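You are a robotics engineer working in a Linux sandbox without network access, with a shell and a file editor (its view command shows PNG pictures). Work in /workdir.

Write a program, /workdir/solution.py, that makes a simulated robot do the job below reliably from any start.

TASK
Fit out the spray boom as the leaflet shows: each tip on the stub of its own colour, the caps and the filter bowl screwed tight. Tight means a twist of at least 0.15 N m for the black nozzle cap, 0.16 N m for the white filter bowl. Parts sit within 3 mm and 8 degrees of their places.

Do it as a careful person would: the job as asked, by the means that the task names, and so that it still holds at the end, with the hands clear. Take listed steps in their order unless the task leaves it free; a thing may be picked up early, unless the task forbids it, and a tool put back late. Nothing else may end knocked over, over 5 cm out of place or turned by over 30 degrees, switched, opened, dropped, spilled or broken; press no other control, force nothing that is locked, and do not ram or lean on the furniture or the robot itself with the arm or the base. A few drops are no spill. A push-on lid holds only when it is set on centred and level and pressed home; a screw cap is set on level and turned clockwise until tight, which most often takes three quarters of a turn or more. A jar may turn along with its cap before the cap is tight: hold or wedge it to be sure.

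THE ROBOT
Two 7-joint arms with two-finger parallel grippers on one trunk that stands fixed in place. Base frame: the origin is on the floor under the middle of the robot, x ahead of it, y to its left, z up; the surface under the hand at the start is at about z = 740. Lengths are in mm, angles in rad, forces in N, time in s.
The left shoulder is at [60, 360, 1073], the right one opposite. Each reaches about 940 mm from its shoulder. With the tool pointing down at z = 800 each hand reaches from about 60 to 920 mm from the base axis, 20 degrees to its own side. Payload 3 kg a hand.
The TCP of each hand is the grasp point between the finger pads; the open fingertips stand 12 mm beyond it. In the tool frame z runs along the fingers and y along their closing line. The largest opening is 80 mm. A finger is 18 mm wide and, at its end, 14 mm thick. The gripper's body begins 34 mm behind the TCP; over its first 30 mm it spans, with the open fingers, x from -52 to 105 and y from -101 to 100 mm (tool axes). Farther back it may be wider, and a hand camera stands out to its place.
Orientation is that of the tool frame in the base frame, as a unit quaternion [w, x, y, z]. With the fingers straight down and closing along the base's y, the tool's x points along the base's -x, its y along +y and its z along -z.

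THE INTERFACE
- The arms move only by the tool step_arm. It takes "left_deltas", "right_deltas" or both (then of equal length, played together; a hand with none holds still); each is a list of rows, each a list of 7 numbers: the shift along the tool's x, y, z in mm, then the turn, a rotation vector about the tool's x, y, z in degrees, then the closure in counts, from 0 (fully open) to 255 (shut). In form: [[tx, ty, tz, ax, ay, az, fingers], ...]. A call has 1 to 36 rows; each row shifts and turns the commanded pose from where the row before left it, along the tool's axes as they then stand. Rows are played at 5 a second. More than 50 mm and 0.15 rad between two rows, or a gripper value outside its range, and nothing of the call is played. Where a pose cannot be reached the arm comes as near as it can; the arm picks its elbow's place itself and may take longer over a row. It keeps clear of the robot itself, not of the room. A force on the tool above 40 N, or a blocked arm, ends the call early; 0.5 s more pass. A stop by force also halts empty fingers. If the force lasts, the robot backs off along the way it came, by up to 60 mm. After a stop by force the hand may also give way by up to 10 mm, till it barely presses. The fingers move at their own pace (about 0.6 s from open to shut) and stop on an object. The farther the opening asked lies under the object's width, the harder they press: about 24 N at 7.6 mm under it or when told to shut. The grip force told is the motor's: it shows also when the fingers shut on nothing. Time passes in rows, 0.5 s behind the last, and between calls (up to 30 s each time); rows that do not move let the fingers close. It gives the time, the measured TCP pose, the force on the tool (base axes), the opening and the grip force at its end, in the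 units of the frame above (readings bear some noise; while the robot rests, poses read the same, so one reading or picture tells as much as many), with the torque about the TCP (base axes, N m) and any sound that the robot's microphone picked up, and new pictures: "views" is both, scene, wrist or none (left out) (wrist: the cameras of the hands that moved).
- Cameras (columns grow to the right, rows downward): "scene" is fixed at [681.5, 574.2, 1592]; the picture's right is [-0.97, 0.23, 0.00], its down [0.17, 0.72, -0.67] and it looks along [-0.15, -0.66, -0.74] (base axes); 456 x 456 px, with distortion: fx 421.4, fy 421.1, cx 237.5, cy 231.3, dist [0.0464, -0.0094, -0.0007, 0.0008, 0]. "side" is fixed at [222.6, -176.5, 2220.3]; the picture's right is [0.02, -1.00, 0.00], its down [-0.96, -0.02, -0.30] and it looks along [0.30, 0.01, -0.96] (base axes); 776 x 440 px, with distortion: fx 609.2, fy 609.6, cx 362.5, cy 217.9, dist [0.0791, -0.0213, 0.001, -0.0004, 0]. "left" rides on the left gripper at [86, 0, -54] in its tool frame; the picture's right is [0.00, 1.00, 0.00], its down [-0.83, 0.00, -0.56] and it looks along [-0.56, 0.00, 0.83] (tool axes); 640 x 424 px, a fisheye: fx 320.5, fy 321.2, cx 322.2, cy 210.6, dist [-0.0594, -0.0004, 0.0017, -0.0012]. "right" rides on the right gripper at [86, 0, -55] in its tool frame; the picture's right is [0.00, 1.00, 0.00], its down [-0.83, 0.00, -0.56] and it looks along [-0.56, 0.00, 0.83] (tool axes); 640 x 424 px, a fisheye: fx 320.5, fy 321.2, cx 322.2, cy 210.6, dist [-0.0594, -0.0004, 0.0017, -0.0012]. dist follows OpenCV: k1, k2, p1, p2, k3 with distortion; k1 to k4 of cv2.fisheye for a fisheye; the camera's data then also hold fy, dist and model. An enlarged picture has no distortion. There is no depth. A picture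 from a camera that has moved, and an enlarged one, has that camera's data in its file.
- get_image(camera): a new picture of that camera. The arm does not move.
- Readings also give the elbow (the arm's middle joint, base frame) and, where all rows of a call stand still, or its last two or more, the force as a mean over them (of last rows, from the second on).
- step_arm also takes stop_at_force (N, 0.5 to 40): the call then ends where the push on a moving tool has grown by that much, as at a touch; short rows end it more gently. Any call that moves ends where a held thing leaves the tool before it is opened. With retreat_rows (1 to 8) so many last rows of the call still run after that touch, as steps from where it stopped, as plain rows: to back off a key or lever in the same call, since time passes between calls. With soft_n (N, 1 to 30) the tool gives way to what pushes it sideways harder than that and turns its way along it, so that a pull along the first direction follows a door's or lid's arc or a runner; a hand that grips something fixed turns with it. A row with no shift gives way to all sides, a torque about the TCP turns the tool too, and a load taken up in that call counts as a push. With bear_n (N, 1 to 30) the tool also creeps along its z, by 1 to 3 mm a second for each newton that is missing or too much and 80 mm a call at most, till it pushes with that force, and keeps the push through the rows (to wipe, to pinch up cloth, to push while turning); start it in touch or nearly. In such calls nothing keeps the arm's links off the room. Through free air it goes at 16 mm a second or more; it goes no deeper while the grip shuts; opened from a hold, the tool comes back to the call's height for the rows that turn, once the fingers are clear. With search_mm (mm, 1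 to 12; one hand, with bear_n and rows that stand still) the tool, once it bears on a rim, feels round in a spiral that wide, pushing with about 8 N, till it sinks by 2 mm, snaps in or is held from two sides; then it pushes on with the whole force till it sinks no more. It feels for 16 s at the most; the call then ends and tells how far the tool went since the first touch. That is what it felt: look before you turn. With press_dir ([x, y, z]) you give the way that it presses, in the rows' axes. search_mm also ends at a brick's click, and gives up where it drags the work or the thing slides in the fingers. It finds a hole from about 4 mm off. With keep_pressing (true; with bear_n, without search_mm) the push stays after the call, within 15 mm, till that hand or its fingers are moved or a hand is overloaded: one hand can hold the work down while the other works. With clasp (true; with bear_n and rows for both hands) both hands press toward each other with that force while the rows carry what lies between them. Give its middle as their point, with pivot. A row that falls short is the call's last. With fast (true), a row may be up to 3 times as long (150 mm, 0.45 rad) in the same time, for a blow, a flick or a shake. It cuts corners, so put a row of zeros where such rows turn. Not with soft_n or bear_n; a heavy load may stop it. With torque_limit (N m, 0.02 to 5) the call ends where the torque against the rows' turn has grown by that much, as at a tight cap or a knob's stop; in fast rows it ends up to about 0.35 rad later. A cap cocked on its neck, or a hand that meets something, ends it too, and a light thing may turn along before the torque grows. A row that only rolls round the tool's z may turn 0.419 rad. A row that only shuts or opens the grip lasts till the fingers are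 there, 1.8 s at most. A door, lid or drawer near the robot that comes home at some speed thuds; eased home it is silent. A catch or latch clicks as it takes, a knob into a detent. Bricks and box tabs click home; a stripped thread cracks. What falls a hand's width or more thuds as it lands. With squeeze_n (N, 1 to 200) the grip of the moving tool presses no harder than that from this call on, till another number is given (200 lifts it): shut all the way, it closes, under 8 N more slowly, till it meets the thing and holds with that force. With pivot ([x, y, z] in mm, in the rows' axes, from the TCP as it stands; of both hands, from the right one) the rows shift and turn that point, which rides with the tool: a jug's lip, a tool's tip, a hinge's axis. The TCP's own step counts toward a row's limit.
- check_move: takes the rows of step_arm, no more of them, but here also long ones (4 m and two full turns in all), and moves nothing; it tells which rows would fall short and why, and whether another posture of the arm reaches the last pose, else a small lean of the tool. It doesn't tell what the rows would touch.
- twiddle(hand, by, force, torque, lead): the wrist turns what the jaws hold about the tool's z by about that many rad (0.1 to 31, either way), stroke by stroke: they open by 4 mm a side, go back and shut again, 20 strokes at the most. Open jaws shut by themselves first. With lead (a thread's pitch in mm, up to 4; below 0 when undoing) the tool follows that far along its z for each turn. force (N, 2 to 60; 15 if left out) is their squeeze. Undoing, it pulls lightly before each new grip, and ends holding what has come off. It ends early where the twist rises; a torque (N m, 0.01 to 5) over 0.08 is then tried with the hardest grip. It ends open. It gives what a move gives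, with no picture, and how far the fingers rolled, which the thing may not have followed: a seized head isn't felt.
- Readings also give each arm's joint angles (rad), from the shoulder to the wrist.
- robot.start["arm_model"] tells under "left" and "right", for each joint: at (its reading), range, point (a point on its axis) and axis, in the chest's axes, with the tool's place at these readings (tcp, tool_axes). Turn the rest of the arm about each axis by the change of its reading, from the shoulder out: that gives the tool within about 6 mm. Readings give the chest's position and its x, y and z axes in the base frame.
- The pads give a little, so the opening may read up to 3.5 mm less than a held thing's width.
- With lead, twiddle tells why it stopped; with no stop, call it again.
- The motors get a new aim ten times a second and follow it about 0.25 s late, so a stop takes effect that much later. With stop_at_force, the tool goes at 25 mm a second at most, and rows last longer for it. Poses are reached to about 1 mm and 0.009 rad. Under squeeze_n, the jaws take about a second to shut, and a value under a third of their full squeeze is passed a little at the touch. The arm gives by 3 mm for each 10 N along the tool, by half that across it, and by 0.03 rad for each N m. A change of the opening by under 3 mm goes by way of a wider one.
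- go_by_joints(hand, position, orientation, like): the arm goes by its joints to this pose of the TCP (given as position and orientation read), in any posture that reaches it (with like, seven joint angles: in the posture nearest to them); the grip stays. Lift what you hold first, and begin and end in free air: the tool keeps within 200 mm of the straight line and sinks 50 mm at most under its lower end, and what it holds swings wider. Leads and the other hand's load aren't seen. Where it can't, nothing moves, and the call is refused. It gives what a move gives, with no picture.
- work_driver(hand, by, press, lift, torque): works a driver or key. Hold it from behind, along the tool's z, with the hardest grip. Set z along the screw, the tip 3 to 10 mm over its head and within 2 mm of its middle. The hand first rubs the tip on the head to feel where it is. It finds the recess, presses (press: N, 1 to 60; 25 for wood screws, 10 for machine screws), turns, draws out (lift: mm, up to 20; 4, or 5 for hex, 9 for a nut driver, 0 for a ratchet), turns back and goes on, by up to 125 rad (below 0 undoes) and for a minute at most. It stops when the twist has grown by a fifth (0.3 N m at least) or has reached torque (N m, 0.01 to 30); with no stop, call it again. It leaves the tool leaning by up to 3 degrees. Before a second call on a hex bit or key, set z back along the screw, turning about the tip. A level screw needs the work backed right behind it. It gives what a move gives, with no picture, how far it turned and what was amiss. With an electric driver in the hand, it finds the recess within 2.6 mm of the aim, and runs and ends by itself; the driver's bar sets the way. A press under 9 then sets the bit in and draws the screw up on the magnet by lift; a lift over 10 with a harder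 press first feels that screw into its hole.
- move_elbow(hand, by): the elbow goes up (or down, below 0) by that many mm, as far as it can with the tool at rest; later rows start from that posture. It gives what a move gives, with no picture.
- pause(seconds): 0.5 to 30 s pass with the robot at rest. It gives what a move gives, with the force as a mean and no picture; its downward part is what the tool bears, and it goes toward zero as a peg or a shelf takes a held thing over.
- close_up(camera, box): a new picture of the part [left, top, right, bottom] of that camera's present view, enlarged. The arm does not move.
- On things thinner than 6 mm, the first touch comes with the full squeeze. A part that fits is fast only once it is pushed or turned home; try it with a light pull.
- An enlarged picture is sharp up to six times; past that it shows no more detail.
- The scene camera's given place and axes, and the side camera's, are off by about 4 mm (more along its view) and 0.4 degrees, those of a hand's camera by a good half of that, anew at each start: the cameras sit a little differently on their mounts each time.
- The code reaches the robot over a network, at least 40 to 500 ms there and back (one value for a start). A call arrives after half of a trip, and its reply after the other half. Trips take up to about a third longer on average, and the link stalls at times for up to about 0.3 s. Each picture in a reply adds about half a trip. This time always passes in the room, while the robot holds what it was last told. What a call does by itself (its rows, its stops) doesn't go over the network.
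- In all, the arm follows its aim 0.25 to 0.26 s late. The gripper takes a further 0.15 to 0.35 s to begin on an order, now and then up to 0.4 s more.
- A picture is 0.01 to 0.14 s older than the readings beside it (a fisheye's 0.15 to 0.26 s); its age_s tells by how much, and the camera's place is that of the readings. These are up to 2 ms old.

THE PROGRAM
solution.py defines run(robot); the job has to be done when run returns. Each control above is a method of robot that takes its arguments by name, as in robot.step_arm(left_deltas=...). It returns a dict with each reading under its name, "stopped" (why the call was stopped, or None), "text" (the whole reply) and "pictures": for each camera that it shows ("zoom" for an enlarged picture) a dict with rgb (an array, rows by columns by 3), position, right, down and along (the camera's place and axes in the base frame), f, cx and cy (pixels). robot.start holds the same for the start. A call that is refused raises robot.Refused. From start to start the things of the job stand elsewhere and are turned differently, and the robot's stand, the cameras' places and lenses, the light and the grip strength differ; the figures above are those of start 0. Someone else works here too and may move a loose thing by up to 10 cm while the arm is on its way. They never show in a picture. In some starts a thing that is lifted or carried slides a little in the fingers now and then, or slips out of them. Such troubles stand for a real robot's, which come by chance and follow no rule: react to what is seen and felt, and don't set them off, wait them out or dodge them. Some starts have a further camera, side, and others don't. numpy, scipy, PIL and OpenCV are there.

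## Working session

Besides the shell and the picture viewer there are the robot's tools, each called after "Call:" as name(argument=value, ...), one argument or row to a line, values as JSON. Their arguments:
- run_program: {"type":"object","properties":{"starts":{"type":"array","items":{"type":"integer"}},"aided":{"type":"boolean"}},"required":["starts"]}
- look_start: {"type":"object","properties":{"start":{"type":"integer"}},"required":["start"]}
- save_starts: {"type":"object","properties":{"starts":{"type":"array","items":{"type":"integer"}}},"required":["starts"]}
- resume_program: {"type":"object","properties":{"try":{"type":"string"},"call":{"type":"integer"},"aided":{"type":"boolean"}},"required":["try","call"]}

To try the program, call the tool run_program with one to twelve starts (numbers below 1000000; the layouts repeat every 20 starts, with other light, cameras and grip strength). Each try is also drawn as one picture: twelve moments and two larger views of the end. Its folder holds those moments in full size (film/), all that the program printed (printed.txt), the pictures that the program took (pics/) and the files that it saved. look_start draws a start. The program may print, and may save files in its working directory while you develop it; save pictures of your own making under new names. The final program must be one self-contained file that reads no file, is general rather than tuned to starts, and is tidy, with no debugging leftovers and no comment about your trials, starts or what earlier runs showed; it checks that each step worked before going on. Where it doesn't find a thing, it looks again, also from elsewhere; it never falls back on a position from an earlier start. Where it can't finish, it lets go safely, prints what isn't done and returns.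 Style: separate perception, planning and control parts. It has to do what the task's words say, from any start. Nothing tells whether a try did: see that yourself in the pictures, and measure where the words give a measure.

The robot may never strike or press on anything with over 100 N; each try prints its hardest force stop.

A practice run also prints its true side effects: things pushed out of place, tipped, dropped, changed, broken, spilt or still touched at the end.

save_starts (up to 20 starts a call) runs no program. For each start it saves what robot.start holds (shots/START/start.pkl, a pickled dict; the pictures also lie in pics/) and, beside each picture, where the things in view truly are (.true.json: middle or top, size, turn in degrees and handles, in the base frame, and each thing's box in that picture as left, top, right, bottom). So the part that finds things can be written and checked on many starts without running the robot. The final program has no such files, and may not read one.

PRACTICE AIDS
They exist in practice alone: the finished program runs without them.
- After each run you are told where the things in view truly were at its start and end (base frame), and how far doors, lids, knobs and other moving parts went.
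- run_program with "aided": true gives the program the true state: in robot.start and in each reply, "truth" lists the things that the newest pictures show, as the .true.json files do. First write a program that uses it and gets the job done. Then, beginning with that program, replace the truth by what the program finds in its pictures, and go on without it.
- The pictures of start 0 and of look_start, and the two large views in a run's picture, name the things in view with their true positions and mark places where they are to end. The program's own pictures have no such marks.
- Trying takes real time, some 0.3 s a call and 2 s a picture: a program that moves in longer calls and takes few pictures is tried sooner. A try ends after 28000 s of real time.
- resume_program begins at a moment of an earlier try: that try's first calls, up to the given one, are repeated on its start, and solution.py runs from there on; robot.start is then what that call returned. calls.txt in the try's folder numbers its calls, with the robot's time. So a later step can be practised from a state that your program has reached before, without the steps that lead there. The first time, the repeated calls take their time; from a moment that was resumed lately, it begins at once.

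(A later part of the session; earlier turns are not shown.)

```bash
cd /workdir; cat src/a_things.py
```

```text
"""Fit out the spray boom: strainers, cores, tips, caps, filter screen and bowl.

Lengths are in mm and angles in degrees, in the base frame, unless a name says otherwise.
The file has five parts: the things, perception, planning, control and the job itself.
"""
import heapq
from contextlib import suppress
from dataclasses import dataclass, field, replace
from functools import cached_property, lru_cache
from itertools import chain, islice, product

import cv2
import numpy as np
from scipy.optimize import least_squares, linear_sum_assignment
from scipy.spatial.transform import Rotation
from scipy.stats import theilslopes

# ======================================================================================
# The things
# ======================================================================================

TABLE = 740.0
UP = np.array([0.0, 0.0, 1.0])

# A hand's camera and fingers, in the tool's frame.
CAMERA = np.array([86.0, 0.0, -54.5])
CAMERA_AXES = np.array([[0, 1, 0], [-0.827, 0, -0.562], [-0.562, 0, 0.827]])    # right, down, along
FINGERTIP, PAD = 12.4, 9.0


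def unit(v):
    return v / np.maximum(np.linalg.norm(v, axis=-1, keepdims=True), 1e-9)


def heading(angle):
    return np.array([np.cos(np.radians(angle)), np.sin(np.radians(angle)), 0.0])


def bearing(v):
    return float(np.degrees(np.arctan2(v[1], v[0])))


def wrap(angle):
    return (angle + 180.0) % 360.0 - 180.0


class Shape:
    """A solid of revolution, given by its half section as (radius, height above the foot)."""

    GRID, BELOW = 10, 40

    def __init__(self, section, rims, walls, holds=(), lying=(90.0,), rights_from=0.0):
        self.section = np.array(section, float)
        self.rims = rims                    # (radius, height, weight) of the sharp circles
        self.walls = walls                  # (radius, from, to, weight) of the cylinders
        self.holds = holds                  # heights down to which the fingers may hold it
        self.lying = lying                  # leans of its axis when it lies on its side
        self.rights_from = rights_from      # let go at a smaller lean, it falls on its foot
        self.radius, self.height = self.section.max(0)
        solid = np.zeros((110 * self.GRID, 30 * self.GRID), np.uint8)
        outline = (self.section + [0, self.BELOW]) * self.GRID
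        cv2.fillPoly(solid, [np.round(outline).astype(np.int32)], 1)
        self.solid = cv2.erode(solid, np.ones((5, 5))).astype(bool)
        self.levels = np.arange(0.25, self.height, 0.5)
        rows = solid[((self.levels + self.BELOW) * self.GRID).astype(int)]
        self.girths = (rows * np.arange(rows.shape[1])).max(1) / self.GRID

    def contains(self, points):
        row = np.clip((points[..., 2] + self.BELOW) * self.GRID, 0, len(self.solid) - 1)
        column = np.minimum(np.hypot(points[..., 0], points[..., 1]) * self.GRID, self.solid.shape[1] - 1)
        return self.solid[row.astype(int), column.astype(int)]

    def depth(self, axis):
        """How far the lowest point lies under the middle of the foot."""
        return float(np.max(self.section @ [np.hypot(axis[0], axis[1]), -axis[2]]))


STRAINER = Shape(
    section=[(0, 0), (4.9, 0), (4.9, 3), (4.7, 3), (4.7, 18), (6.9, 18), (6.9, 26), (3.3, 26), (3.3, 21), (0, 21)],
    rims=[(6.9, 25.9, 1), (3.3, 26, 1), (6.9, 18.2, 1), (4.9, 0.2, 1), (4.9, 3, 1)],
    walls=[(6.9, 18.5, 25.5, 1), (4.7, 3.5, 17.5, 1)],
    holds=[19.0], lying=(83.0,), rights_from=12.0)
CORE = Shape(
    section=[(1.4, 0), (6.6, 0), (6.6, 11), (5.7, 12), (1.4, 12)],
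    rims=[(1.4, 12, 3), (5.7, 12, 0.7), (6.6, 11, 0.7), (6.6, 0.2, 0.7), (1.4, 0, 2)],
    walls=[(6.8, 0.5, 10.5, 1)],
    holds=[6.0], rights_from=30.0)
TIP = Shape(
    section=[(7.4, 0), (9.5, 0), (9.5, 9), (5.6, 9), (5.6, 16), (4.2, 17.3), (1.1, 17.3), (1.1, 6.5), (7.4, 6.5)],
    rims=[(1.1, 17.3, 1.5), (4.2, 17.3, 0.6), (5.6, 16, 1), (9.5, 8.8, 1), (9.5, 0.2, 1), (7.4, 0, 1)],
    walls=[(9.5, 0.5, 8.5, 1), (5.6, 9.5, 15.5, 1)],
    holds=[2.0, 10.5], lying=(121.0, 90.0), rights_from=47.0)
CAP = Shape(
    section=[(12.4, 0), (15.6, 0), (15.6, 21), (14.8, 22), (6.2, 22), (6.2, 19), (12.4, 19)],
    rims=[(6.2, 22, 2), (15.3, 21.6, 1), (15.6, 0.3, 1), (12.4, 0, 1)],
    walls=[(15.8, 1, 20.5, 1)],
    holds=[7.5], rights_from=40.0)
SCREEN = Shape(
    section=[(7.9, 0), (10.9, 0), (10.9, 5), (10.4, 5), (10.4, 39), (10.9, 39), (10.9, 43), (9.9, 44), (7.9, 44)],
    rims=[(7.9, 44, 1), (9.9, 44, 0.7), (10.9, 43, 1), (10.9, 39, 1), (10.9, 5, 1), (10.9, 0.8, 1), (7.9, 0, 1)],
    walls=[(10.4, 6, 38, 1)],
    holds=[29.0], rights_from=18.0)
BOWL = Shape(
    section=[(17.4, 0), (21.2, 0), (21.2, 14), (20.6, 14), (20.6, 47.2), (18, 50), (0, 50), (0, 47), (17.4, 47)],
    rims=[(18, 50.2, 1), (20.6, 47.2, 1), (21, 0.5, 0.7), (17.4, 0, 1)],
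    walls=[(20.6, 15, 46, 1)],
    holds=[30.0], rights_from=22.0)

# The sockets of the boom have their heights from the mouth.
STUB = Shape(
    section=[(0, -36), (22, -36), (22, -33), (12, -33), (12, -2.3), (10.75, 0), (8.1, 0), (7.3, -1),
             (7.3, -14), (0, -14)],
    rims=[(22, -33.4, 1), (22, -36, 0.5), (12, -33, 0.7), (10.75, 0, 1), (8.1, 0, 1), (12, -2.3, 0.7)],
    walls=[(12, -32, -12, 1)])
NECK = Shape(
    section=[(0, -38), (22, -38), (22, -17), (20, -15), (17, -15), (17, -2), (15.6, 0), (12.4, 0), (11.4, -1),
             (11.4, -10), (0, -10)],
    rims=[(15.6, 0, 1), (12.4, 0, 1), (17, -2, 0.7), (22, -17, 0.7), (20, -15, 0.5)],
    walls=[(17, -14, -3, 0.7)])
STUB_MOUTH, NECK_MOUTH, RING = TABLE + 76, TABLE + 62, TABLE + 43
LEAD = 1.3      # of the threads, for each turn
TWISTS = (0.22, 0.22, 0.22, 0.21, 0.20, 0.19, 0.19)     # N m, for each round of screwing: a weak grip may slip
COLOURS = ("green", "yellow", "red", "blue")


@dataclass(frozen=True)
class Kind:
    """A kind of part. The heights are those of its foot over the mouth of its socket."""
    name: str
    shape: Shape
    colour: str
    meets: float            # where it comes level with what is already there
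    guided: float           # from where on it may be let go
    seat: float             # where it rests when it is let go
    tight: float = None     # where it is when it has been screwed down


KINDS = {kind.name: kind for kind in [
    *(Kind(colour + " tip", TIP, colour, 6.0, 4.2, 0.0) for colour in COLOURS),
    Kind("screen", SCREEN, "orange", 0.0, -4.0, -10.0),
    Kind("bowl", BOWL, "white", 34.0, -3.0, -7.5, tight=-12.0),
    Kind("strainer", STRAINER, "white", 0.0, -14.0, -32.0),
    Kind("core", CORE, "brass", 0.0, -2.5, -6.0),
    Kind("cap", CAP, "black", 17.5, -2.0, -6.0, tight=-10.0)]}

# The leaflet's steps, each as a list of (kind, socket).
STEPS = [[("strainer", colour) for colour in COLOURS],
         [("core", colour) for colour in COLOURS],
         [(colour + " tip", colour) for colour in COLOURS],
         [("cap", colour) for colour in COLOURS],
         [("screen", "filter")],
         [("bowl", "filter")]]


@dataclass(eq=False)
class Pose:
    """Where a round thing is: the middle of its foot and the direction from foot to top."""
    foot: np.ndarray
    axis: np.ndarray = field(default_factory=UP.copy)

    def at(self, height):
        return self.foot + height * self.axis

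    @property
    def lean(self):
        return float(np.degrees(np.arccos(np.clip(self.axis[2], -1, 1))))


@dataclass(eq=False)
class Part:
    kind: Kind
    pose: Pose
    score: float = 0.0

    @property
    def middle(self):
        return self.pose.at(self.kind.shape.height / 2)

    @property
    def floor(self):
        return self.pose.foot[2] - self.kind.shape.depth(self.pose.axis)

    def overlaps(self, other):
        apart = np.linalg.norm((self.middle - other.middle)[:2])
        return apart < 0.9 * (self.kind.shape.radius + other.kind.shape.radius)


def resting(shape, middle, floor, lean=0.0, direction=0.0):
    """The pose of a shape that rests on a floor, with its middle over a point."""
    axis = np.sin(np.radians(lean)) * heading(direction) + np.cos(np.radians(lean)) * UP
    foot = np.asarray(middle, float) - axis * shape.height / 2
    foot[2] = floor + shape.depth(axis)
    return Pose(foot, axis)


@dataclass(eq=False)
class Socket:
    name: str
    shape: Shape
    mouth: np.ndarray
    fitted: set = field(default_factory=set)        # the kinds that have been let go in or on it
    turned: float = 0.0                             # how far its cap or bowl has been screwed (rad)

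    @property
    def radius(self):
        return 12.0 if self.shape is STUB else 17.0


class Trouble(Exception):
    """A step did not work."""


class Hopeless(Trouble):
    """Trying again will not help."""


class Stuck(Trouble):
    """An arm does not get somewhere from where it is."""


class Dropped(Trouble):
    """A part has left the fingers."""

    def __init__(self, message, position):
        super().__init__(message)
        self.position = position


class Bench:
    """What is known of the workplace. Its own axes start at the filter neck: ahead and left.

    Obstacles are upright blocks: rows of x, y, angle, half length, half width, rounding, top, bottom.
    """

    PLATE = (0, 0, 34, 140, 0, 8)
    FITTINGS = [(0, 0, 0, 186, 8, 34, 20), (28, 0, 10, 10, 0, 37, 16), (45, 0, 9, 0, 6, 32, 20),    # pipe and inlet
                *((0, left, 10, 7, 0, 37, 17) for left in (-198, 198)),                             # plugs
                *((0, left, 14, 8, 0, 38) for left in (-117, 117)),                                 # clamps
                *((ahead, left, 0, 0, 5, 13) for ahead in (-26, 26) for left in (-130, 130))]       # screws
    LEAFLET_LEAN = 30.0

    def __init__(self, stubs):
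        self.sockets = {colour: Socket(colour, STUB, mouth) for colour, mouth in stubs.items()}
        self.sockets["filter"] = Socket("filter", NECK, np.r_[np.mean(list(stubs.values()), 0)[:2], NECK_MOUTH])
        self.wall = -np.inf     # how far left the wall on the right is
        self.leaflet = None     # middle of its front edge, the way it faces away, half its width
        self.boards = []
        self.rim = None         # the outline of the table
        self.bare = np.zeros((0, 3))
        self.parts = []
        self.failed = []        # poses of a hand in which a grasp did not work
        self.doubted = []       # parts that a closer look did not bear out

    @property
    def angle(self):
        mouths = sorted((socket.mouth for socket in self.sockets.values()), key=lambda mouth: mouth[1])
        return bearing(mouths[-1] - mouths[0]) - 90

    def place(self, ahead, left, height=TABLE):
        ahead, left = np.asarray(ahead, float)[..., None], np.asarray(left, float)[..., None]
        origin = np.r_[self.sockets["filter"].mouth[:2], height]
        return origin + ahead * heading(self.angle) + left * heading(self.angle + 90)

    def _block(self, ahead, left, length, width, rounding, height, under=0):
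        return [*self.place(ahead, left)[:2], self.angle, length, width, rounding, TABLE + height, TABLE + under]

    def floors(self):
        return [self._block(*self.PLATE), *self.boards]

    def boom(self, without=None):
        blocks = [self._block(*fitting) for fitting in self.FITTINGS]
        for socket in self.sockets.values():
            x, y, z = socket.mouth
            if socket.shape is STUB:
                blocks += [[x, y, self.angle, 13, 13, 0, RING - 4, TABLE + 13], [x, y, 0, 0, 0, 22, RING + 1, RING - 5]]
            else:
                blocks.append([x, y, 0, 0, 0, 22, z - 15, TABLE])
            blocks.append([x, y, 0, 0, 0, socket.radius, z, RING])
            blocks += [[x, y, 0, 0, 0, kind.shape.radius, z + kind.seat + kind.shape.height, RING]
                       for kind in socket.fitted if socket is not without]
        return blocks

    def obstacles(self, without=None):
        """All blocks but those of one part, or of what stands on one socket."""
        parts = [block_of(part) for part in self.parts if part is not without]
        return np.array(self.floors() + self.boom(without) + parts)

    def floor_at(self, point, slack=0.0):
        floors = np.array(self.floors())
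        return float(np.max(floors[beside(point[None], floors)[0] < slack, 6], initial=TABLE))

    def doubts(self, part):
        """How often a close look has not borne out such a part at such a place."""
        return sum(other.kind is part.kind and other.overlaps(part) for other in self.doubted)

    def from_edge(self, point):
        """Distance of a point from the table's edge; below zero off the table."""
        return cv2.pointPolygonTest(self.rim, (float(point[0]), float(point[1])), True)

    def from_screens(self, points):
        """Distance of points from the wall and the leaflet; below zero behind them."""
        distance = (points - self.place(0, 0)) @ heading(self.angle + 90) - self.wall
        if self.leaflet is not None:
            middle, away, half_width = self.leaflet
            lean = np.radians(self.LEAFLET_LEAN)
            before = (middle - points) @ (np.cos(lean) * away - np.sin(lean) * UP)
            aside = np.abs((points - middle) @ np.cross(UP, away)) - half_width
            distance = np.minimum(distance, np.maximum(before, aside))
        return distance


def block_of(part):
    shape, pose = part.kind.shape, part.pose
    top = pose.foot[2] + shape.depth(-pose.axis)
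    length = np.hypot(*pose.axis[:2]) * shape.height / 2
    if length < 2:
        return [*part.middle[:2], 0, 0, 0, shape.radius, top, part.floor]
    return [*part.middle[:2], bearing(pose.axis), length, shape.radius, 1, top, part.floor]


def corners_of(block, margin):
    """Points round the top of a block, then round its bottom."""
    x, y, angle, length, width, rounding, top, bottom = block
    turns = np.radians(np.arange(15, 360, 30))
    u = np.sign(np.cos(turns)) * length + (rounding + margin) * np.cos(turns)
    v = np.sign(np.sin(turns)) * width + (rounding + margin) * np.sin(turns)
    ring = np.outer(u, heading(angle)) + np.outer(v, heading(angle + 90)) + [x, y, 0]
    return np.vstack([ring + (top + margin) * UP, ring + bottom * UP])


def beside(points, blocks):
    """Level distance of each point from each block; below zero over it."""
    x, y, angle, length, width, rounding, _, _ = blocks.T
    dx, dy = points[:, :1] - x, points[:, 1:2] - y
    cos, sin = np.cos(np.radians(angle)), np.sin(np.radians(angle))
    u, v = np.abs(dx * cos + dy * sin) - length, np.abs(dy * cos - dx * sin) - width
    return np.hypot(np.maximum(u, 0), np.maximum(v, 0)) + np.minimum(np.maximum(u, v), 0) - rounding
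```

```bash
cd /workdir; cat src/b_perception.py
```

```text
# ======================================================================================
# Perception
# ======================================================================================

class View:
    """A picture with its camera; mount is the camera's calibrated offset (mm, then rad)."""

    def __init__(self, picture, mount=None):
        self.picture = picture
        self.rgb = picture["rgb"]
        self.focal = picture["f"]
        self.adjust(np.zeros(6) if mount is None else mount)

    def adjust(self, mount):
        given = Rotation.from_matrix(np.c_[self.picture["right"], self.picture["down"], self.picture["along"]])
        self.eye = self.picture["position"] + given.apply(mount[:3])
        self.axes = (given * Rotation.from_rotvec(mount[3:])).as_matrix()

    def project(self, points):
        return pixels(self.picture, (points - self.eye) @ self.axes)

    def shows(self, points, border=3):
        uv = self.project(points)
        return ((uv >= border) & (uv < np.array(self.rgb.shape[1::-1]) - border)).all(-1)

    def point(self, uv, height):
        """The point at that height which a pixel of an enlarged picture shows."""
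        ray = self.axes @ np.r_[(np.asarray(uv) - [self.picture["cx"], self.picture["cy"]]) / self.focal, 1]
        return self.eye + ray * (height - self.eye[2]) / ray[2]

    def scale(self, point):
        """Pixels to the mm at a point."""
        return float(np.linalg.norm(self.project(point + self.axes[:, 0]) - self.project(point)))


def pixels(lens, local):
    """Pixels of points given in a camera's own axes."""
    flat = local[..., :2] / np.maximum(local[..., 2:], 1e-3)
    if lens.get("model") == "fisheye":
        tangent = np.maximum(np.linalg.norm(flat, axis=-1, keepdims=True), 1e-9)
        angle = np.arctan(tangent)
        flat = flat / tangent * angle * np.polyval([*lens["dist"][::-1], 1], angle ** 2)
    return flat * [lens["f"], lens.get("fy", lens["f"])] + [lens["cx"], lens["cy"]]


@lru_cache(maxsize=3)
def tones(view, blur):
    """A picture, smoothed, on a scale that has about the same grain in light and shade."""
    return cv2.GaussianBlur(np.sqrt(view.rgb.astype(np.float32) + 8) * 16, (0, 0), blur)


def sample(image, uv):
    uv = uv.astype(np.float32)
    return cv2.remap(image, uv[..., 0], uv[..., 1], cv2.INTER_LINEAR, borderMode=cv2.BORDER_REPLICATE)


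# ---- Shapes: finding a known solid by its edges

def outline(view, shape, pose, cover=None):
    """The edges of a shape that the camera sees: points, tangents and weights.

    cover is (shape, point) of a solid on the same axis that hides some of it.
    """
    to_eye = view.eye - pose.foot
    front = unit(to_eye - (to_eye @ pose.axis) * pose.axis + [1e-6, 2e-6, 3e-6])
    frame = np.array([front, np.cross(pose.axis, front), pose.axis])
    eye = frame @ to_eye
    spacing = shape.radius / 12
    pieces = []
    for radius, height, weight in shape.rims:
        a = np.linspace(0, 2 * np.pi, max(16, int(2 * np.pi * radius / spacing)), endpoint=False)
        pieces.append(np.c_[radius * np.cos(a), radius * np.sin(a), height + 0 * a,
                            -np.sin(a), np.cos(a), 0 * a, weight + 0 * a])
    for radius, low, high, weight in shape.walls:
        if eye[0] > 1.5 * radius:
            x = radius ** 2 / eye[0]
            heights = np.arange(low, high, spacing * np.linalg.norm(eye) / eye[0])
            for y in np.sqrt(radius ** 2 - x ** 2) * np.array([-1, 1]):
                pieces.append(np.array([[x, y, z, 0, 0, 1, weight] for z in heights]))
    edges = np.vstack(pieces)
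    rays = edges[:, None, :3] + unit(eye - edges[:, :3])[:, None] * np.geomspace(0.5, 70, 36)[:, None]
    hidden = shape.contains(rays).any(1)
    if cover is not None:
        hidden |= cover[0].contains(rays - frame @ (cover[1] - pose.foot)).any(1)
    edges = edges[~hidden]
    return pose.foot + edges[:, :3] @ frame, edges[:, 3:6] @ frame, edges[:, 6]


def across(view, points, tangents):
    """Pixels of edge points, and the directions across the edge there."""
    uv = view.project(points)
    along = unit(view.project(points + 0.01 * tangents) - uv)
    return uv, np.c_[-along[:, 1], along[:, 0]]


def search(view, shape, poses, span, cover=None, level=True):
    """The best of some poses, each shifted by up to span, and its score (1: all edges there).

    The shift is level, or else square to the line of sight.
    """
    middle = poses[0].at(shape.height / 2)
    scale = view.scale(middle)
    zoom = min(1.5, 26 / shape.radius / scale)
    shifts = int(np.ceil(span * scale * zoom))
    half = shifts + int((np.ptp(shape.section[:, 1]) + shape.radius + 25) * scale * zoom)
    corner = view.project(middle) - half / zoom
    grid = np.dstack(np.meshgrid(*[np.arange(2 * half + 1.0)] * 2)) / zoom + corner
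    patch = sample(tones(view, round(max(0.6, 0.7 / zoom), 1)), grid)
    down, right = np.gradient(patch, axis=(0, 1))
    xx, yy, xy = (right * right).sum(2), (down * down).sum(2), (right * down).sum(2)
    slant = np.array([xx - yy, 2 * xy]) / (xx + yy + 12)
    windows = np.lib.stride_tricks.sliding_window_view(slant, (2 * shifts + 1,) * 2, (1, 2))
    best, best_score = poses[0], -1.0
    for pose in poses:
        points, tangents, weights = outline(view, shape, pose, cover)
        if len(points) < 10:
            continue
        uv, normals = across(view, points, tangents)
        x, y = np.clip(np.round((uv - corner) * zoom).astype(int) - shifts, 0, windows.shape[1] - 1).T
        wanted = np.array([normals[:, 0] ** 2 - normals[:, 1] ** 2, 2 * normals.prod(1)]) * weights / weights.sum()
        scores = np.tensordot(wanted.astype(np.float32), windows[:, y, x], 2)
        row, column = np.unravel_index(scores.argmax(), scores.shape)
        if scores[row, column] > best_score:
            centre = points.mean(0)
            plane = np.eye(3)[:2] if level else np.linalg.svd([centre - view.eye])[2][1:]
            rate = (view.project(centre + plane) - view.project(centre)).T
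            step = np.linalg.solve(rate, np.array([column - shifts, row - shifts]) / zoom) @ plane
            best, best_score = Pose(pose.foot + step, pose.axis), float(scores[row, column])
    return best, best_score


def nearest_edges(view, points, tangents, reach):
    """For model edges, the picture's edges within reach (pixels), with how sure each is."""
    uv, normals = across(view, points, tangents)
    offsets = np.arange(-np.ceil(reach) - 2, np.ceil(reach) + 3)
    profile = sample(tones(view, 1.0), uv[:, None] + normals[:, None] * offsets[:, None])
    strength = np.linalg.norm(profile[:, 2:] - profile[:, :-2], axis=2) / 2
    before, here, after = strength[:, :-2], strength[:, 1:-1], strength[:, 2:]
    peaks = ((here >= before) & (here > after)) * here * np.exp(-(offsets[2:-2] / reach) ** 2)
    pick = np.arange(len(uv)), peaks.argmax(1)
    a, b, c = before[pick], here[pick], after[pick]
    offset = offsets[2:-2][pick[1]] + np.clip(0.5 * (a - c) / np.minimum(a - 2 * b + c, -1e-6), -0.5, 0.5)
    sure = (peaks[pick] > 0) * view.shows(points) * b ** 2 / (b ** 2 + 9)
    return uv + normals * offset[:, None], normals, sure


def refine(view, shape, pose, shifts, turns=(), cover=None):
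    """Fit a pose closely to the picture's edges.

    shifts (mm) and turns (rotation vectors, rad) are the ways in which it may move, each as long
    as it is likely to be off.
    """
    shifts, turns = np.reshape(shifts, (-1, 3)), np.reshape(turns, (-1, 3))
    start, pivot = pose, pose.at(shape.height / 2)
    scale = view.scale(pivot)

    def posed(amounts):
        turn = Rotation.from_rotvec(amounts[len(shifts):] @ turns)
        return Pose(pivot + turn.apply(start.foot - pivot) + amounts[:len(shifts)] @ shifts, turn.apply(start.axis))

    amounts = np.zeros(len(shifts) + len(turns))
    for reach in np.maximum(np.array([0.09, 0.07, 0.05, 0.04, 0.04, 0.04]) * shape.radius ** 0.5 * 3 * scale, 1.5):
        points, tangents, weights = outline(view, shape, pose, cover)
        if len(points) < 10:
            break
        found, normals, sure = nearest_edges(view, points, tangents, reach)
        uv = view.project(points)
        miss = ((found - uv) * normals).sum(1)
        motions = [*shifts[:, None], *(np.cross(turn, points - pivot) for turn in turns)]
        rates = np.array([((view.project(points + 0.01 * m) - uv) * normals).sum(1) * 100 for m in motions]).T
        trust = weights * sure ** 2 / (1 + (2 * miss / reach) ** 2) / (0.3 * scale) ** 2
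        amounts = amounts + np.linalg.solve((rates.T * trust) @ rates + np.eye(len(amounts)),
                                            rates.T @ (trust * miss) - amounts)
        pose = posed(amounts)
    return pose


def locate(view, bench, kind, near, span, enough=1.0):
    """The loose part of a kind near a point: standing, upside down or lying, as it fits best."""
    shape, pixel = kind.shape, view.project(near)
    stances = [(0.0, [(0, 0)]), *((0.04, list(product([lean], range(0, 360, 12)))) for lean in shape.lying)]
    if shape is not SCREEN:
        stances.append((0.06, [(180, 0)]))
    floors = {TABLE, *(floor[6] for floor in bench.floors())}
    best = Part(kind, None, -1.0)
    for (handicap, stance), floor in product(stances, floors):
        middle = view.point(pixel, resting(shape, near, floor, stance[0][0]).at(shape.height / 2)[2])
        if bench.floor_at(middle, -span - 6) <= floor <= bench.floor_at(middle, span + 6) and (
                best.score < enough or handicap == 0):
            pose, score = search(view, shape, [resting(shape, middle, floor, *angles) for angles in stance], span)
            part = Part(kind, pose, score - handicap)
            if not bench.floor_at(part.middle, -3) <= floor <= bench.floor_at(part.middle, 8):
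                part.score -= 0.2
            best = max(best, part, key=lambda part: part.score)
    if best.pose is not None:
        best.pose = refine(view, shape, best.pose, 2 * np.eye(3)[:2], [0.15 * UP] if 10 < best.pose.lean < 170 else [])
    return best


def locate_held(view, shape, expected, closing, hold):
    """The pose of a part that is pinched at some height between fingers closing along a direction, and its score.

    One picture tells little of its depth: a clear shift is taken as a slide up or down, and its
    pitch changes only on clear evidence.
    """
    pinch = expected.at(hold)
    sight = unit(pinch - view.eye)
    square = np.cross(sight, closing)
    pitches = Rotation.from_rotvec(np.outer((-45, -32, -22, -14, 14, 22, 32, 45), closing), degrees=True)
    axes = pitches.apply(expected.axis)
    pose, score = search(view, shape, [expected], 2, level=False)
    for poses in ([expected], [Pose(pinch - hold * axis, axis) for axis in axes]):
        other, other_score = search(view, shape, poses, 9, level=False)
        if other_score > score + 0.12:
            pose, score = other, other_score
    pose = refine(view, shape, pose, [square, closing, sight], [0.1 * closing])
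    axis = pose.axis if np.linalg.norm(np.cross(pose.axis, expected.axis)) > 1.2 / shape.height else expected.axis
    middle = pinch + (shape.height / 2 - hold) * axis
    shift = (pose.at(shape.height / 2) - middle) @ square
    slide = UP / square[2] if abs(shift) > 0.9 and abs(square[2]) > 0.3 else square
    return refine(view, shape, Pose(pinch - hold * axis + shift * slide, axis), [slide, closing]), score


def locate_fitted(view, kind, socket):
    """How far the foot of a part is over the mouth of its socket; None unless it is seen upright there."""
    shape, mouth, lowest = kind.shape, socket.mouth, kind.seat if kind.tight is None else kind.tight
    cover = (TIP if shape is CAP else socket.shape, mouth)
    upright = [Pose(mouth + rise * UP) for rise in np.arange(lowest - 1, kind.meets + 1)]
    cocked = [resting(shape, mouth, mouth[2] + lowest, *angles) for angles in product((16, 26), range(0, 360, 30))]
    pose, score = search(view, shape, upright, 0.6, cover)
    if score < max(0.45, search(view, shape, cocked, 1.5, cover)[1] - 0.08):
        return None
    pose = refine(view, shape, Pose(np.r_[mouth[:2], pose.foot[2]]), np.diag([0.1, 0.1, 1.0]), cover=cover)
    if shape is STRAINER and not lighter_than_mouth(view, outline(view, shape, pose, cover)[0], socket):
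        return None
    return float(pose.foot[2] - mouth[2])


def lighter_than_mouth(view, points, socket):
    """Whether what lies within some points is lighter than the rim of a stub; its empty bore is darker."""
    brightness, outside = tints(view)[..., 2], np.ones(view.rgb.shape[:2], np.uint8)
    blot(view, outside, points)
    rim = view.project(socket.mouth + 9.4 * np.array([heading(angle) for angle in range(0, 360, 6)]))
    within = brightness[outside == 0]
    return len(within) > 0 and np.percentile(within, 75) > np.median(sample(brightness, rim[None])) + 0.15


def calibrate(sightings, sockets):
    """Offsets of the hand cameras, and the sockets' exact places, from (hand, socket, view)s."""
    hands = sorted({hand for hand, _, _ in sightings})
    mounts = {hand: np.zeros(6) for hand in hands}
    heights = np.array([socket.mouth[2] for socket in sockets])

    def apply(values):
        mounts.update(zip(hands, values[:6 * len(hands)].reshape(-1, 6)))
        for socket, mouth in zip(sockets, values[6 * len(hands):].reshape(-1, 3)):
            socket.mouth = mouth.copy()

    def misses(values):
        apply(values)
        out = [(np.array([socket.mouth[2] for socket in sockets]) - heights) / 0.15]
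        out += [mount / [3, 3, 3, 0.005, 0.005, 0.005] for mount in mounts.values()]
        for hand, socket, view, local in seen:
            view.adjust(mounts[hand])
            miss, sight = view.eye + view.axes @ local - socket.mouth, unit(view.axes @ local)
            out.append((miss - 0.8 * sight * (sight @ miss)) * 1500 / np.linalg.norm(local))
        return np.concatenate(out)

    for span in (12, 3, 2):
        seen = []
        for hand, socket, view in sightings:
            view.adjust(mounts[hand])
            pose, score = search(view, socket.shape, [Pose(socket.mouth)], span)
            if score > 0.35:
                pose = refine(view, socket.shape, pose, 3 * np.eye(3))
                seen.append((hand, socket, view, (pose.foot - view.eye) @ view.axes))
        values = np.concatenate([*mounts.values(), *(socket.mouth for socket in sockets)])
        apply(least_squares(misses, values, loss="soft_l1", f_scale=2.0, x_scale="jac").x)
    if {socket for _, socket, _, _ in seen} != set(sockets) or len(seen) < 0.7 * len(sightings):
        raise Trouble("the boom's stubs are not clear in the pictures")
    return mounts


# ---- Colours: what is where on the bench

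def tints(view):
    """Red and blue against green, and brightness, as logarithms."""
    red, green, blue = np.log(cv2.GaussianBlur(view.rgb, (0, 0), 1.0).astype(np.float32) + 4).transpose(2, 0, 1)
    return np.dstack([red - green, blue - green, (red + green + blue) / 3])


def table_tint(view):
    """The commonest colour of a picture that shows mostly table."""
    values = tints(view)[::4, ::4].reshape(-1, 3)
    counts, reds, blues = np.histogram2d(values[:, 0], values[:, 1], np.linspace(-0.6, 0.6, 81))
    row, column = np.unravel_index(cv2.GaussianBlur(counts, (0, 0), 1.0).argmax(), counts.shape)
    return np.array([reds[row:row + 2].mean(), blues[column:column + 2].mean()])


def colour_masks(view, tint):
    """Which pixels have which colour, judged against the table's own."""
    values = tints(view)
    few = values[::4, ::4].reshape(-1, 3)
    table = np.r_[tint, np.median(few[:, 2])]
    for _ in range(3):
        close = few[np.abs(few[:, :2] - table[:2]).max(1) < 0.06]
        if len(close) > 500:
            table = np.median(close, 0)
    red, blue, bright = (values - table).transpose(2, 0, 1)
    return {
        "table": (np.abs(red) < 0.07) & (blue > -0.11) & (blue < 0.055) & (bright > -0.8),
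        "white": (np.abs(red + 0.04) < 0.1) & (blue > 0.055) & (blue < 0.22) & (bright > -0.42),
        "black": (np.abs(red + 0.02) < 0.12) & (blue > 0.045) & (bright < -0.55),
        "wood": (np.abs(red - 0.19) < 0.1) & (blue < -0.15) & (blue > -0.45),
        "brass": (np.abs(red - 0.21) < 0.13) & (blue < -0.47) & (blue > -1.1),
        "yellow": (np.abs(red - 0.14) < 0.16) & (blue < -1.1),
        "orange": (red > 0.36) & (red < 0.9) & (blue < -0.4),
        "red": (red > 0.65) & (blue > -0.35),
        "green": (red < -0.5) & (blue < 0.05),
        "blue": (red < -0.22) & (blue > 0.5)}


def blobs(view, mask, height):
    """The patches of a mask, largest first, as (place at that height, area in square mm)."""
    mask = cv2.morphologyEx(mask.astype(np.uint8), cv2.MORPH_OPEN, np.ones((3, 3)))
    _, _, stats, centres = cv2.connectedComponentsWithStats(mask)
    places = [view.point(centre, height) for centre in centres[1:]]
    areas = [size / view.scale(place) ** 2 for size, place in zip(stats[1:, 4], places)]
    return sorted(zip(places, areas), key=lambda blob: -blob[1])


def find_stubs(pictures):
    """The mouth of each stub, roughly, from (view, masks) that show the coloured rings."""
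    stubs = {}
    for colour in COLOURS:
        found = []
        for view, masks in pictures:
            for place, area in blobs(view, masks[colour], RING)[:3]:
                if area > 450:
                    found.append(search(view, STUB, [Pose(np.r_[place[:2], STUB_MOUTH])], 14))
        pose, score = max(found, key=lambda match: match[1], default=(None, 0))
        if score < 0.3:
            raise Trouble(f"the {colour} stub is not in sight")
        stubs[colour] = pose.foot
    spread = np.linalg.svd(list(stubs.values()) - np.mean(list(stubs.values()), 0))[1]
    if spread[1] > 15 or not 230 < spread[0] < 290:
        raise Trouble("the stubs that were found do not make a boom")
    return stubs


def chart(pictures, points, names):
    """For points over the table: which of them are in sight, and which show which colours."""
    seen = np.zeros(points.shape[:2], bool)
    shown = {name: seen.copy() for name in names}
    for view, masks in pictures:
        inside = view.shows(points)
        columns, rows = np.round(view.project(points[inside])).astype(int).T
        seen |= inside
        for name in names:
            shown[name][inside] |= masks[name][rows, columns]
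    return seen, shown


def find_wall(pictures, bench):
    """How far to the right bare table is seen."""
    lefts = np.arange(-250, -900, -4.0)
    _, shown = chart(pictures, bench.place(*np.meshgrid(np.arange(-160, 60, 4.0), lefts)), ["table"])
    ends = np.flatnonzero(shown["table"].mean(1) < 0.15)
    return float(lefts[ends[0] if len(ends) else -1])


def map_bench(pictures, bench):
    """Enter the bare table, the wooden boards and the leaflet."""
    cell = 2.0
    grid = bench.place(*np.meshgrid(np.arange(-330, 440, cell), np.arange(bench.wall + 20, 660, cell)), TABLE + 10)
    _, shown = chart(pictures, grid, ["table", "wood", "white"])
    table = cv2.morphologyEx(shown["table"].astype(np.uint8), cv2.MORPH_OPEN, np.ones((3, 3)))
    bench.rim = cv2.convexHull(grid[cv2.erode(table, np.ones((9, 9))) > 0][:, :2].astype(np.float32))
    bench.bare = grid[::10, ::10][cv2.erode(table, np.ones((21, 21)), borderValue=0)[::10, ::10] > 0] - 10 * UP

    def patches(mask, least):
        mask = cv2.morphologyEx((mask & (table == 0)).astype(np.uint8), cv2.MORPH_CLOSE, np.ones((3, 3)))
        _, labels, stats, _ = cv2.connectedComponentsWithStats(cv2.morphologyEx(mask, cv2.MORPH_OPEN, np.ones((7, 7))))
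        return [labels == k for k in np.argsort(-stats[:, 4]) if k and stats[k, 4] * cell ** 2 > least]

    bench.boards = []
    for patch in patches(shown["wood"], 4000):
        (x, y), (length, width), angle = cv2.minAreaRect(grid[patch][:, :2].astype(np.float32))
        height = 20 if min(length, width) > 85 else 12
        bench.boards.append([x, y, angle, length / 2, width / 2, 0, TABLE + height, TABLE])
    for patch in patches(shown["white"], 8000)[:1]:
        rows = np.flatnonzero(patch.any(1))
        front = grid[rows, patch[rows].argmax(1)]
        slope, offset, _, _ = theilslopes(front[:, 0], front[:, 1], method="joint")
        along = front[np.abs(front[:, 0] - offset - slope * front[:, 1]) < 10, 1]
        middle = (along.min() + along.max()) / 2
        bench.leaflet = (np.array([offset + slope * middle, middle, TABLE + 4]), unit(np.array([1, -slope, 0])),
                         max(np.ptp(along) / 2, 205.0) + 5)


def blot(view, free, corners):
    """Take what a convex body hides out of a mask."""
    if len(corners) > 2 and ((corners - view.eye) @ view.axes[:, 2] > 20).all():
        hull = cv2.convexHull(np.round(view.project(corners)).astype(np.int32))
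        cv2.fillConvexPoly(free, hull, 0)


def find_parts(view, masks, bench):
    """The loose parts that a wide picture from a hand's camera shows."""
    free = np.ones(view.rgb.shape[:2], np.uint8)
    fingers = np.array(list(product((-PAD - 3, PAD + 3), (-70, 70), (-25, FINGERTIP + 3))))
    blot(view, free, view.eye + (fingers - CAMERA) @ CAMERA_AXES.T @ view.axes.T)
    for block in bench.boom():
        blot(view, free, corners_of(block, 2))
    if bench.leaflet is not None:
        middle, away, half_width = bench.leaflet
        rise = 200 * (UP + np.tan(np.radians(bench.LEAFLET_LEAN)) * away)
        blot(view, free, np.array([middle + side * half_width * np.cross(UP, away) + up * rise
                                   for side in (-1, 1) for up in (0, 1)]))
    parts = []
    for kind in KINDS.values():
        size = np.pi * kind.shape.radius ** 2
        for place, area in blobs(view, masks[kind.colour] & (free > 0), TABLE + 0.7 * kind.shape.height):
            column, row = view.project(place).astype(int)
            if not 0.25 < area / size < 3.2 or not free[row, column]:
                continue
            if bench.from_screens(place) < 0 or bench.from_edge(place) < 0:
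                continue
            part = locate(view, bench, kind, place, 6 + kind.shape.height / 4, enough=0.55)
            if part.score > (0.25 if kind.shape is TIP else 0.4) and coloured(view, masks, part):
                part.score -= 0.1 * bench.doubts(part)
                parts.append(part)
                blot(view, free, corners_of(block_of(part), 1.5))
    return parts


def coloured(view, masks, part):
    """Whether a part's colour fills much of its outline, and not its surroundings."""
    kind, inside = part.kind, np.ones(view.rgb.shape[:2], np.uint8)
    blot(view, inside, outline(view, kind.shape, part.pose)[0])
    away = cv2.distanceTransform(inside, cv2.DIST_L2, 3) / view.scale(part.middle)
    mask, around = masks[kind.colour], (away > 1.5) & (away < 4)
    least = 0.15 if kind.shape in (STRAINER, SCREEN) else 0.3
    return bool(around.any() and (away == 0).any() and mask[away == 0].mean() > mask[around].mean() + least)


def merge_parts(parts):
    """Of several sightings of one place, keep the clearest."""
    kept = []
    for part in sorted(parts, key=lambda part: -part.score):
        if not any(part.overlaps(other) for other in kept):
            kept.append(part)
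    return kept
```

```bash
cd /workdir; sed -n 1,330p src/c_planning.py
```

```text
# ======================================================================================
# Planning
# ======================================================================================

SHOULDERS = {"left": np.array([60.0, 360.0, 1073.0]), "right": np.array([60.0, -360.0, 1073.0])}
WRIST_TURNS = {"left": (-182, 98), "right": (-98, 182)}
OVER_PARTS, OVER_BOOM = TABLE + 62, TABLE + 120
TOUCHING, ROOMY = 0.8, 8.0
TILTS = (0, -8, -14, -19, -24, -29, -33, 10, 20, 30, 38, 44, 49, 53)


@dataclass(frozen=True, eq=False)
class Aim:
    """A pose of a hand. At yaw and tilt 0 the fingers point down and the camera looks ahead;
    a tilt below 0 points the fingers ahead and lowers the camera."""
    position: np.ndarray
    yaw: float = 0.0
    tilt: float = 0.0

    @cached_property
    def axes(self):
        ahead, tilt = heading(self.yaw), np.radians(self.tilt)
        return np.column_stack([np.sin(tilt) * UP - np.cos(tilt) * ahead, heading(self.yaw + 90),
                                -np.sin(tilt) * ahead - np.cos(tilt) * UP])

    def place(self, points):
        return self.position + points @ self.axes.T

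    def raised(self, by):
        return replace(self, position=self.position + by * UP)


HUBS = {"left": Aim(np.array([480.0, 150.0, 1000.0])), "right": Aim(np.array([480.0, -150.0, 1000.0]))}
PARKED = {"left": Aim(np.array([390.0, 450.0, 1000.0])), "right": Aim(np.array([400.0, -380.0, 1000.0]))}


def aim_with(own, point, yaw, tilt):
    """The aim that brings a point of the hand's own to a point on the bench."""
    return Aim(point - Aim(np.zeros(3), yaw, tilt).place(own), yaw, tilt)


@dataclass(eq=False)
class Grip:
    """A part between the fingers; its pose is in the tool's frame."""
    kind: Kind
    pose: Pose
    width: float

    @property
    def pitch(self):
        """How far the part leans ahead when the hand is not tilted."""
        return bearing([-self.pose.axis[2], -self.pose.axis[0]])

    @property
    def hold(self):
        """How far over its foot the part is pinched."""
        return float(np.clip(((FINGERTIP - PAD) * UP - self.pose.foot) @ self.pose.axis, 3, self.kind.shape.height - 3))

    def hull(self):
        shape, across = self.kind.shape, np.cross(self.pose.axis, [0, 1, 0])
        return np.array([self.pose.at(height) + shape.radius * side for height in (0, shape.height)
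                         for side in (across, -across, np.array([0, 1, 0]), np.array([0, -1, 0]))])


@dataclass(eq=False)
class Plan:
    """How to take a part, and where to let go of it: in its socket or, for now, on the table."""
    hand: str
    grip: Grip
    pick: Aim
    opening: float
    place: Aim
    direct: bool


@dataclass(eq=False)
class Drag:
    """How to draw a part into the open: between the fingers or, with no opening, under their tips."""
    hand: str
    opening: float
    start: Aim
    end: Aim


# ---- The hand's shape and reach

def lattice(*spans, spacing=10):
    ticks = [np.linspace(low, high, int(np.ceil((high - low) / spacing)) + 1) for low, high in spans]
    return np.array(list(product(*ticks)))


BODY = np.vstack([
    lattice((-21, 21), (-105, 105), (-33, -33)),
    *(lattice((x, x), (-105, 105), (z, z)) for half, z in ((25, -50), (29, -75), (33, -125)) for x in (-half, half)),
    lattice((-55, -30), (-19, 19), (-44, -44)), lattice((-55, -55), (-19, 19), (-85, -54)),
    *(lattice((x, x), (-15, 15), (z, z))
      for x, z in ((73, -55), (80, -49), (90, -46), (101, -54), (112, -65), (112, -85))),
    lattice((35, 70), (-10, 10), (-70, -70)),
    [47 * heading(angle) + z * UP for angle in range(0, 360, 30) for z in (-100, -150)]])


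@lru_cache(maxsize=None)
def hand_points(opening, levels=5):
    """Points on the outside of the hand, in the tool's frame, with so many levels along the fingers."""
    heights = np.linspace(-25, FINGERTIP, levels)
    thicknesses = np.interp(heights, (-25, -15, -6, 3, FINGERTIP), (27, 23, 18, 15, 14))
    finger = np.vstack([lattice((-PAD, PAD), (opening / 2, opening / 2 + thickness), (z, z), spacing=7)
                        for z, thickness in zip(heights, thicknesses)])
    return np.vstack([finger, finger * [1, -1, 1], BODY])


def heights_at(tilts, points):
    """How far points of the hand are over the TCP, at each of some tilts."""
    return np.outer(np.sin(np.radians(tilts)), points[:, 0]) - np.outer(np.cos(np.radians(tilts)), points[:, 2])


def wrist(hand, aim):
    """The two ends of the arm's wrist."""
    along = aim.axes[:, 2]
    flange = aim.position - 207 * along
    out = flange - SHOULDERS[hand]
    return np.array([flange, flange - 88 * unit(out - (out @ along) * along)])


def strain(hand, aim):
    """The cost of an aim near the end of the arm's reach; infinite beyond it."""
    flange, joint = wrist(hand, aim) - SHOULDERS[hand]
    stretch, turn = np.linalg.norm(joint), aim.yaw - bearing(flange)
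    low, high = WRIST_TURNS[hand]
    if not (265 < stretch < 708 and low < turn < high):
        return np.inf
    return max(0, stretch - 675) / 15 + max(0, low + 25 - turn, turn - high + 25) / 25


def within_reach(hand, point, tilt):
    """A quick test, on the generous side, whether a hand with a tilt may get to a point."""
    return np.linalg.norm((point - SHOULDERS[hand])[:2]) < 810 + 3.2 * abs(tilt)


def room(bench, blocks, hand, aim, points, margin=0.0, under=False):
    """How much room a hand has, beside, over and, if need be, under things.

    Heights are known well, so they count five times.
    """
    points = np.vstack([aim.place(points), wrist(hand, aim)])
    radii = np.r_[np.zeros(len(points) - 2), 60, 60] + margin
    bottoms = points[:, 2] - radii
    least = min((bench.from_screens(points) - radii).min() - 6, 5 * (bottoms.min() - TABLE) - 2)
    blocks = blocks[beside(aim.position[None], blocks)[0] < 130 + 3 * abs(aim.tilt)]
    low = bottoms < blocks[:, 6].max(initial=0) + 3
    gaps = np.maximum(beside(points[low], blocks) - radii[low, None], 5 * (bottoms[low, None] - blocks[:, 6]) - 2)
    if under:
        gaps = np.maximum(gaps, 2 * (blocks[:, 7] - points[low, 2:] - radii[low, None]))
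    return float(gaps.min(initial=least))


def crowding(gap):
    return np.inf if gap < TOUCHING else 0.5 * max(0.0, ROOMY - gap) + 2 * max(0.0, 4 - gap)


def lifted(aim, points, height):
    """The aim, raised if need be till all of the hand is over a height."""
    return aim.raised(max(0.0, height - aim.place(points)[:, 2].min()))


def covered(bench, part):
    """Whether a part would strike the boom if it were lifted straight up."""
    blocks = np.array(bench.boom())
    return bool(beside(corners_of(block_of(part), -1.5), blocks[blocks[:, 7] > part.middle[2]]).min() < 0)


def failures(bench, aim):
    """How often it has not worked to get at a part from about this aim."""
    return sum(np.linalg.norm(aim.position - old.position) < 20 and abs(wrap(aim.yaw - old.yaw)) < 25
               and abs(aim.tilt - old.tilt) < 9 for old in bench.failed)


def hidden(blocks, eye, target, radius):
    """Whether a block stands between a camera and a thing."""
    line = target + np.arange(radius + 6, 150, 4)[:, None] * unit(eye - target)
    return bool(((beside(line, blocks) < 0.6 * radius) & (line[:, 2:] < blocks[:, 6])).any())


# ---- Choosing

def ranked(options, rest):
    """Yield (cost, result), cheapest first, from (cost, option)s.

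    rest(option) gives the rest of the cost and the result; it is asked only when it can matter.
    """
    queue = [(cost, number, False, option) for number, (cost, option) in enumerate(options) if cost < np.inf]
    heapq.heapify(queue)
    while queue:
        cost, number, complete, option = heapq.heappop(queue)
        if complete:
            yield cost, option
            continue
        more, result = rest(option)
        if more < np.inf:
            heapq.heappush(queue, (cost + more, number, True, result))


def best(choices):
    return next(choices, (np.inf, None))


def between(start, end, step, turn):
    """Even steps from one aim to another."""
    shift, yaw, tilt = end.position - start.position, end.yaw - start.yaw, end.tilt - start.tilt
    count = int(np.ceil(max(np.linalg.norm(shift) / step, np.hypot(yaw, tilt) / turn, 1)))
    return [Aim(start.position + share * shift, start.yaw + share * yaw, start.tilt + share * tilt)
            for share in np.arange(1, count + 1) / count]


def plan_route(bench, hand, start, end, points):
    """The corners of a way from one aim to another: up, across through free air, and down."""
    blocks = bench.obstacles()

    def at_hub(aim):
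        position = np.r_[HUBS[hand].position[:2], aim.position[2]]
        facing = bearing(position - SHOULDERS[hand])
        return Aim(position, facing + np.clip(aim.yaw - facing, *np.multiply(WRIST_TURNS[hand], 0.9)))

    def fault(corners):
        aims = [aim for leg in zip(corners, corners[1:]) for aim in between(*leg, 15, 8)]
        if any(strain(hand, aim) == np.inf or aim.place(points)[:, 2].min() < OVER_PARTS - 3 for aim in aims[:-1]):
            return np.inf, None
        gap = min(room(bench, blocks, hand, aim, points, margin=8) for aim in aims)
        return (np.inf if gap < TOUCHING - 8 else max(0.0, ROOMY - gap)), corners

    options = []
    for cost, height in enumerate((OVER_PARTS, OVER_BOOM, OVER_BOOM + 40)):
        first, last = lifted(start, points, height), lifted(end, points, height)
        options += [(cost, [first, last]),
                    (cost + 1.5, [first, replace(last, position=first.position), last]),
                    (cost + 1.5, [first, replace(first, position=last.position), last]),
                    (cost + 2.5, [first, *(lifted(at_hub(aim), points, height) for aim in (first, last)), last])]
    _, corners = best(ranked(options, fault))
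    if corners is None:
        raise Stuck(f"there is no free way for the {hand} hand")
    return [*corners, end]


def plan_looks(bench, hand, target, distance, down, yaw=0.0, tilt=0.0, thing=None, radius=12.0):
    """Aims, best first, that show a target at a distance and so far down from the picture's middle."""
    blocks, others = bench.obstacles(), bench.obstacles(thing)
    points, ray = hand_points(80), heading(down)[:2] @ CAMERA_AXES[[2, 1]]

    def rest(option):
        turn, tip, farther = option
        aim = aim_with(CAMERA + farther * distance * ray, target, yaw + turn, tilt + tip)
        cost = strain(hand, aim)
        if cost == np.inf or aim.place(points)[:, 2].min() < OVER_PARTS:
            return np.inf, None
        cost += crowding(room(bench, blocks, hand, aim, points, margin=8))
        return cost + 8 * (thing is not None and hidden(others, aim.place(CAMERA), target, radius)), aim

    options = product(range(-240, 241, 20), range(-40, 31, 10), (1.0, 1.2, 1.5))
    return ranked([(abs(turn) / 50 + abs(tip) / 8 + 5 * (farther - 1), (turn, tip, farther))
                   for turn, tip, farther in options if -45 <= tilt + tip <= 45], rest)


def grips_on(part):
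    """The ways to hold a part, as (cost, grip, tilt, yaws)."""
    shape, pose = part.kind.shape, part.pose
    upright, lying = pose.lean < 10, 10 <= pose.lean <= 170
    for facing, tilt in product((bearing(pose.axis), bearing(pose.axis) + 180) if lying else (0.0,), TILTS):
        corner = PAD * (np.cos(np.radians(tilt)) + abs(np.sin(np.radians(tilt))))
        yaws = facing + (np.array([-360, 0, 360]) if lying else np.arange(-240, 241, 15))
        if upright:
            centres = [(abs(tilt) / 12 + 3 * choice + abs(aside) / 2, pose.at(hold + corner) + aside * heading(facing))
                       for choice, hold in enumerate(shape.holds) for aside in (0, -4, 4, -6.5, 6.5)]
        else:
            centres = [(abs(tilt) / 40, pose.at(height)) for height in np.arange(-6, shape.height + 10, 2.0)]
        grips = []
        for cost, centre in centres:
            centre[2] = max(centre[2], part.floor + 2 + corner)
            aim = lifted(aim_with((FINGERTIP - PAD) * UP, centre, facing, tilt), BODY, TABLE + 2)
            held = Pose((pose.foot - aim.position) @ aim.axes, pose.axis @ aim.axes)
            x, _, z = held.at(shape.levels[:, None]).T
            padded = (np.abs(x) < PAD - 0.5) & (np.abs(z - FINGERTIP + PAD) < PAD - 0.5)
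            radius = shape.girths[padded].max(initial=0) if upright else shape.radius
            contact = 0.5 * (padded & (shape.girths > radius - 0.7)).sum()
            if contact >= 3.5 and held.foot[2] - shape.depth(held.axis) > -30:
                grip = Grip(part.kind, held, 2 * radius)
                grips.append((cost + 0.6 * max(0, 6.5 - contact) + (0 if upright else setting_down(grip)[0]), grip))
        for cost, grip in grips if upright else sorted(grips, key=lambda option: option[0])[:3]:
            yield cost, grip, tilt, yaws


def plan_pick(bench, blocks, hand, part, grip, tilt, yaws, present):
    """The best (cost, (aim, opening)) to get a grip."""
    def rest(yaw):
        aim = aim_with(grip.pose.foot, part.pose.foot, yaw, tilt)
        cost, openings = strain(hand, aim), []
        for extra, slack in ((2.5, 4), (1, 8), (0, 14)):
            opening = round(grip.width + slack)
            if cost < np.inf and all(earlier < np.inf for earlier, _ in openings):
                openings.append((extra + crowding(room(bench, blocks, hand, aim, hand_points(opening))), opening))
        tight, opening = min(openings, default=(np.inf, None))
        return cost + tight + 3 * failures(bench, aim), (aim, opening)

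    natural = bearing(part.pose.foot - SHOULDERS[hand]) / 2
    return best(ranked([(abs(yaw - natural) / 120 + abs(yaw - present) / 240, yaw) for yaw in yaws], rest))


def plan_insertion(bench, hand, grip, socket, present):
    """The best (cost, aim) with a held part upright and as deep in its socket as the fingers allow."""
    kind, blocks, points = grip.kind, bench.obstacles(socket), hand_points(round(grip.width + 7))
    from_foot = Aim(np.zeros(3), 0, -grip.pitch).place(hand_points(round(grip.width)) - grip.pose.foot)
    on_mouth = np.hypot(from_foot[:, 0], from_foot[:, 1]) < socket.radius + 1
    depth = max(kind.seat - 1, 1.2 - from_foot[on_mouth, 2].min(initial=np.inf))
    if depth > kind.guided - 0.5:
        return np.inf, None

    def rest(yaw):
        aim = aim_with(grip.pose.foot, socket.mouth + depth * UP, yaw, -grip.pitch)
        cost = strain(hand, aim)
        return cost + (crowding(room(bench, blocks, hand, aim, points) + 1) if cost < np.inf else 0), aim

    natural = bearing(socket.mouth - SHOULDERS[hand]) / 2
    yaws = [present, *range(-240, 241, 15)]
    return best(ranked([(abs(yaw - natural) / 120 + abs(yaw - present) / 240, yaw) for yaw in yaws], rest))


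def setting_down(grip):
    """(cost, tilt, height of the foot) for letting go of a part so that it comes to stand, or nearer to it."""
    shape, tilts = grip.kind.shape, np.r_[np.clip(-grip.pitch, -54, 54), np.arange(-54.0, 54.1, 1.5)]
```

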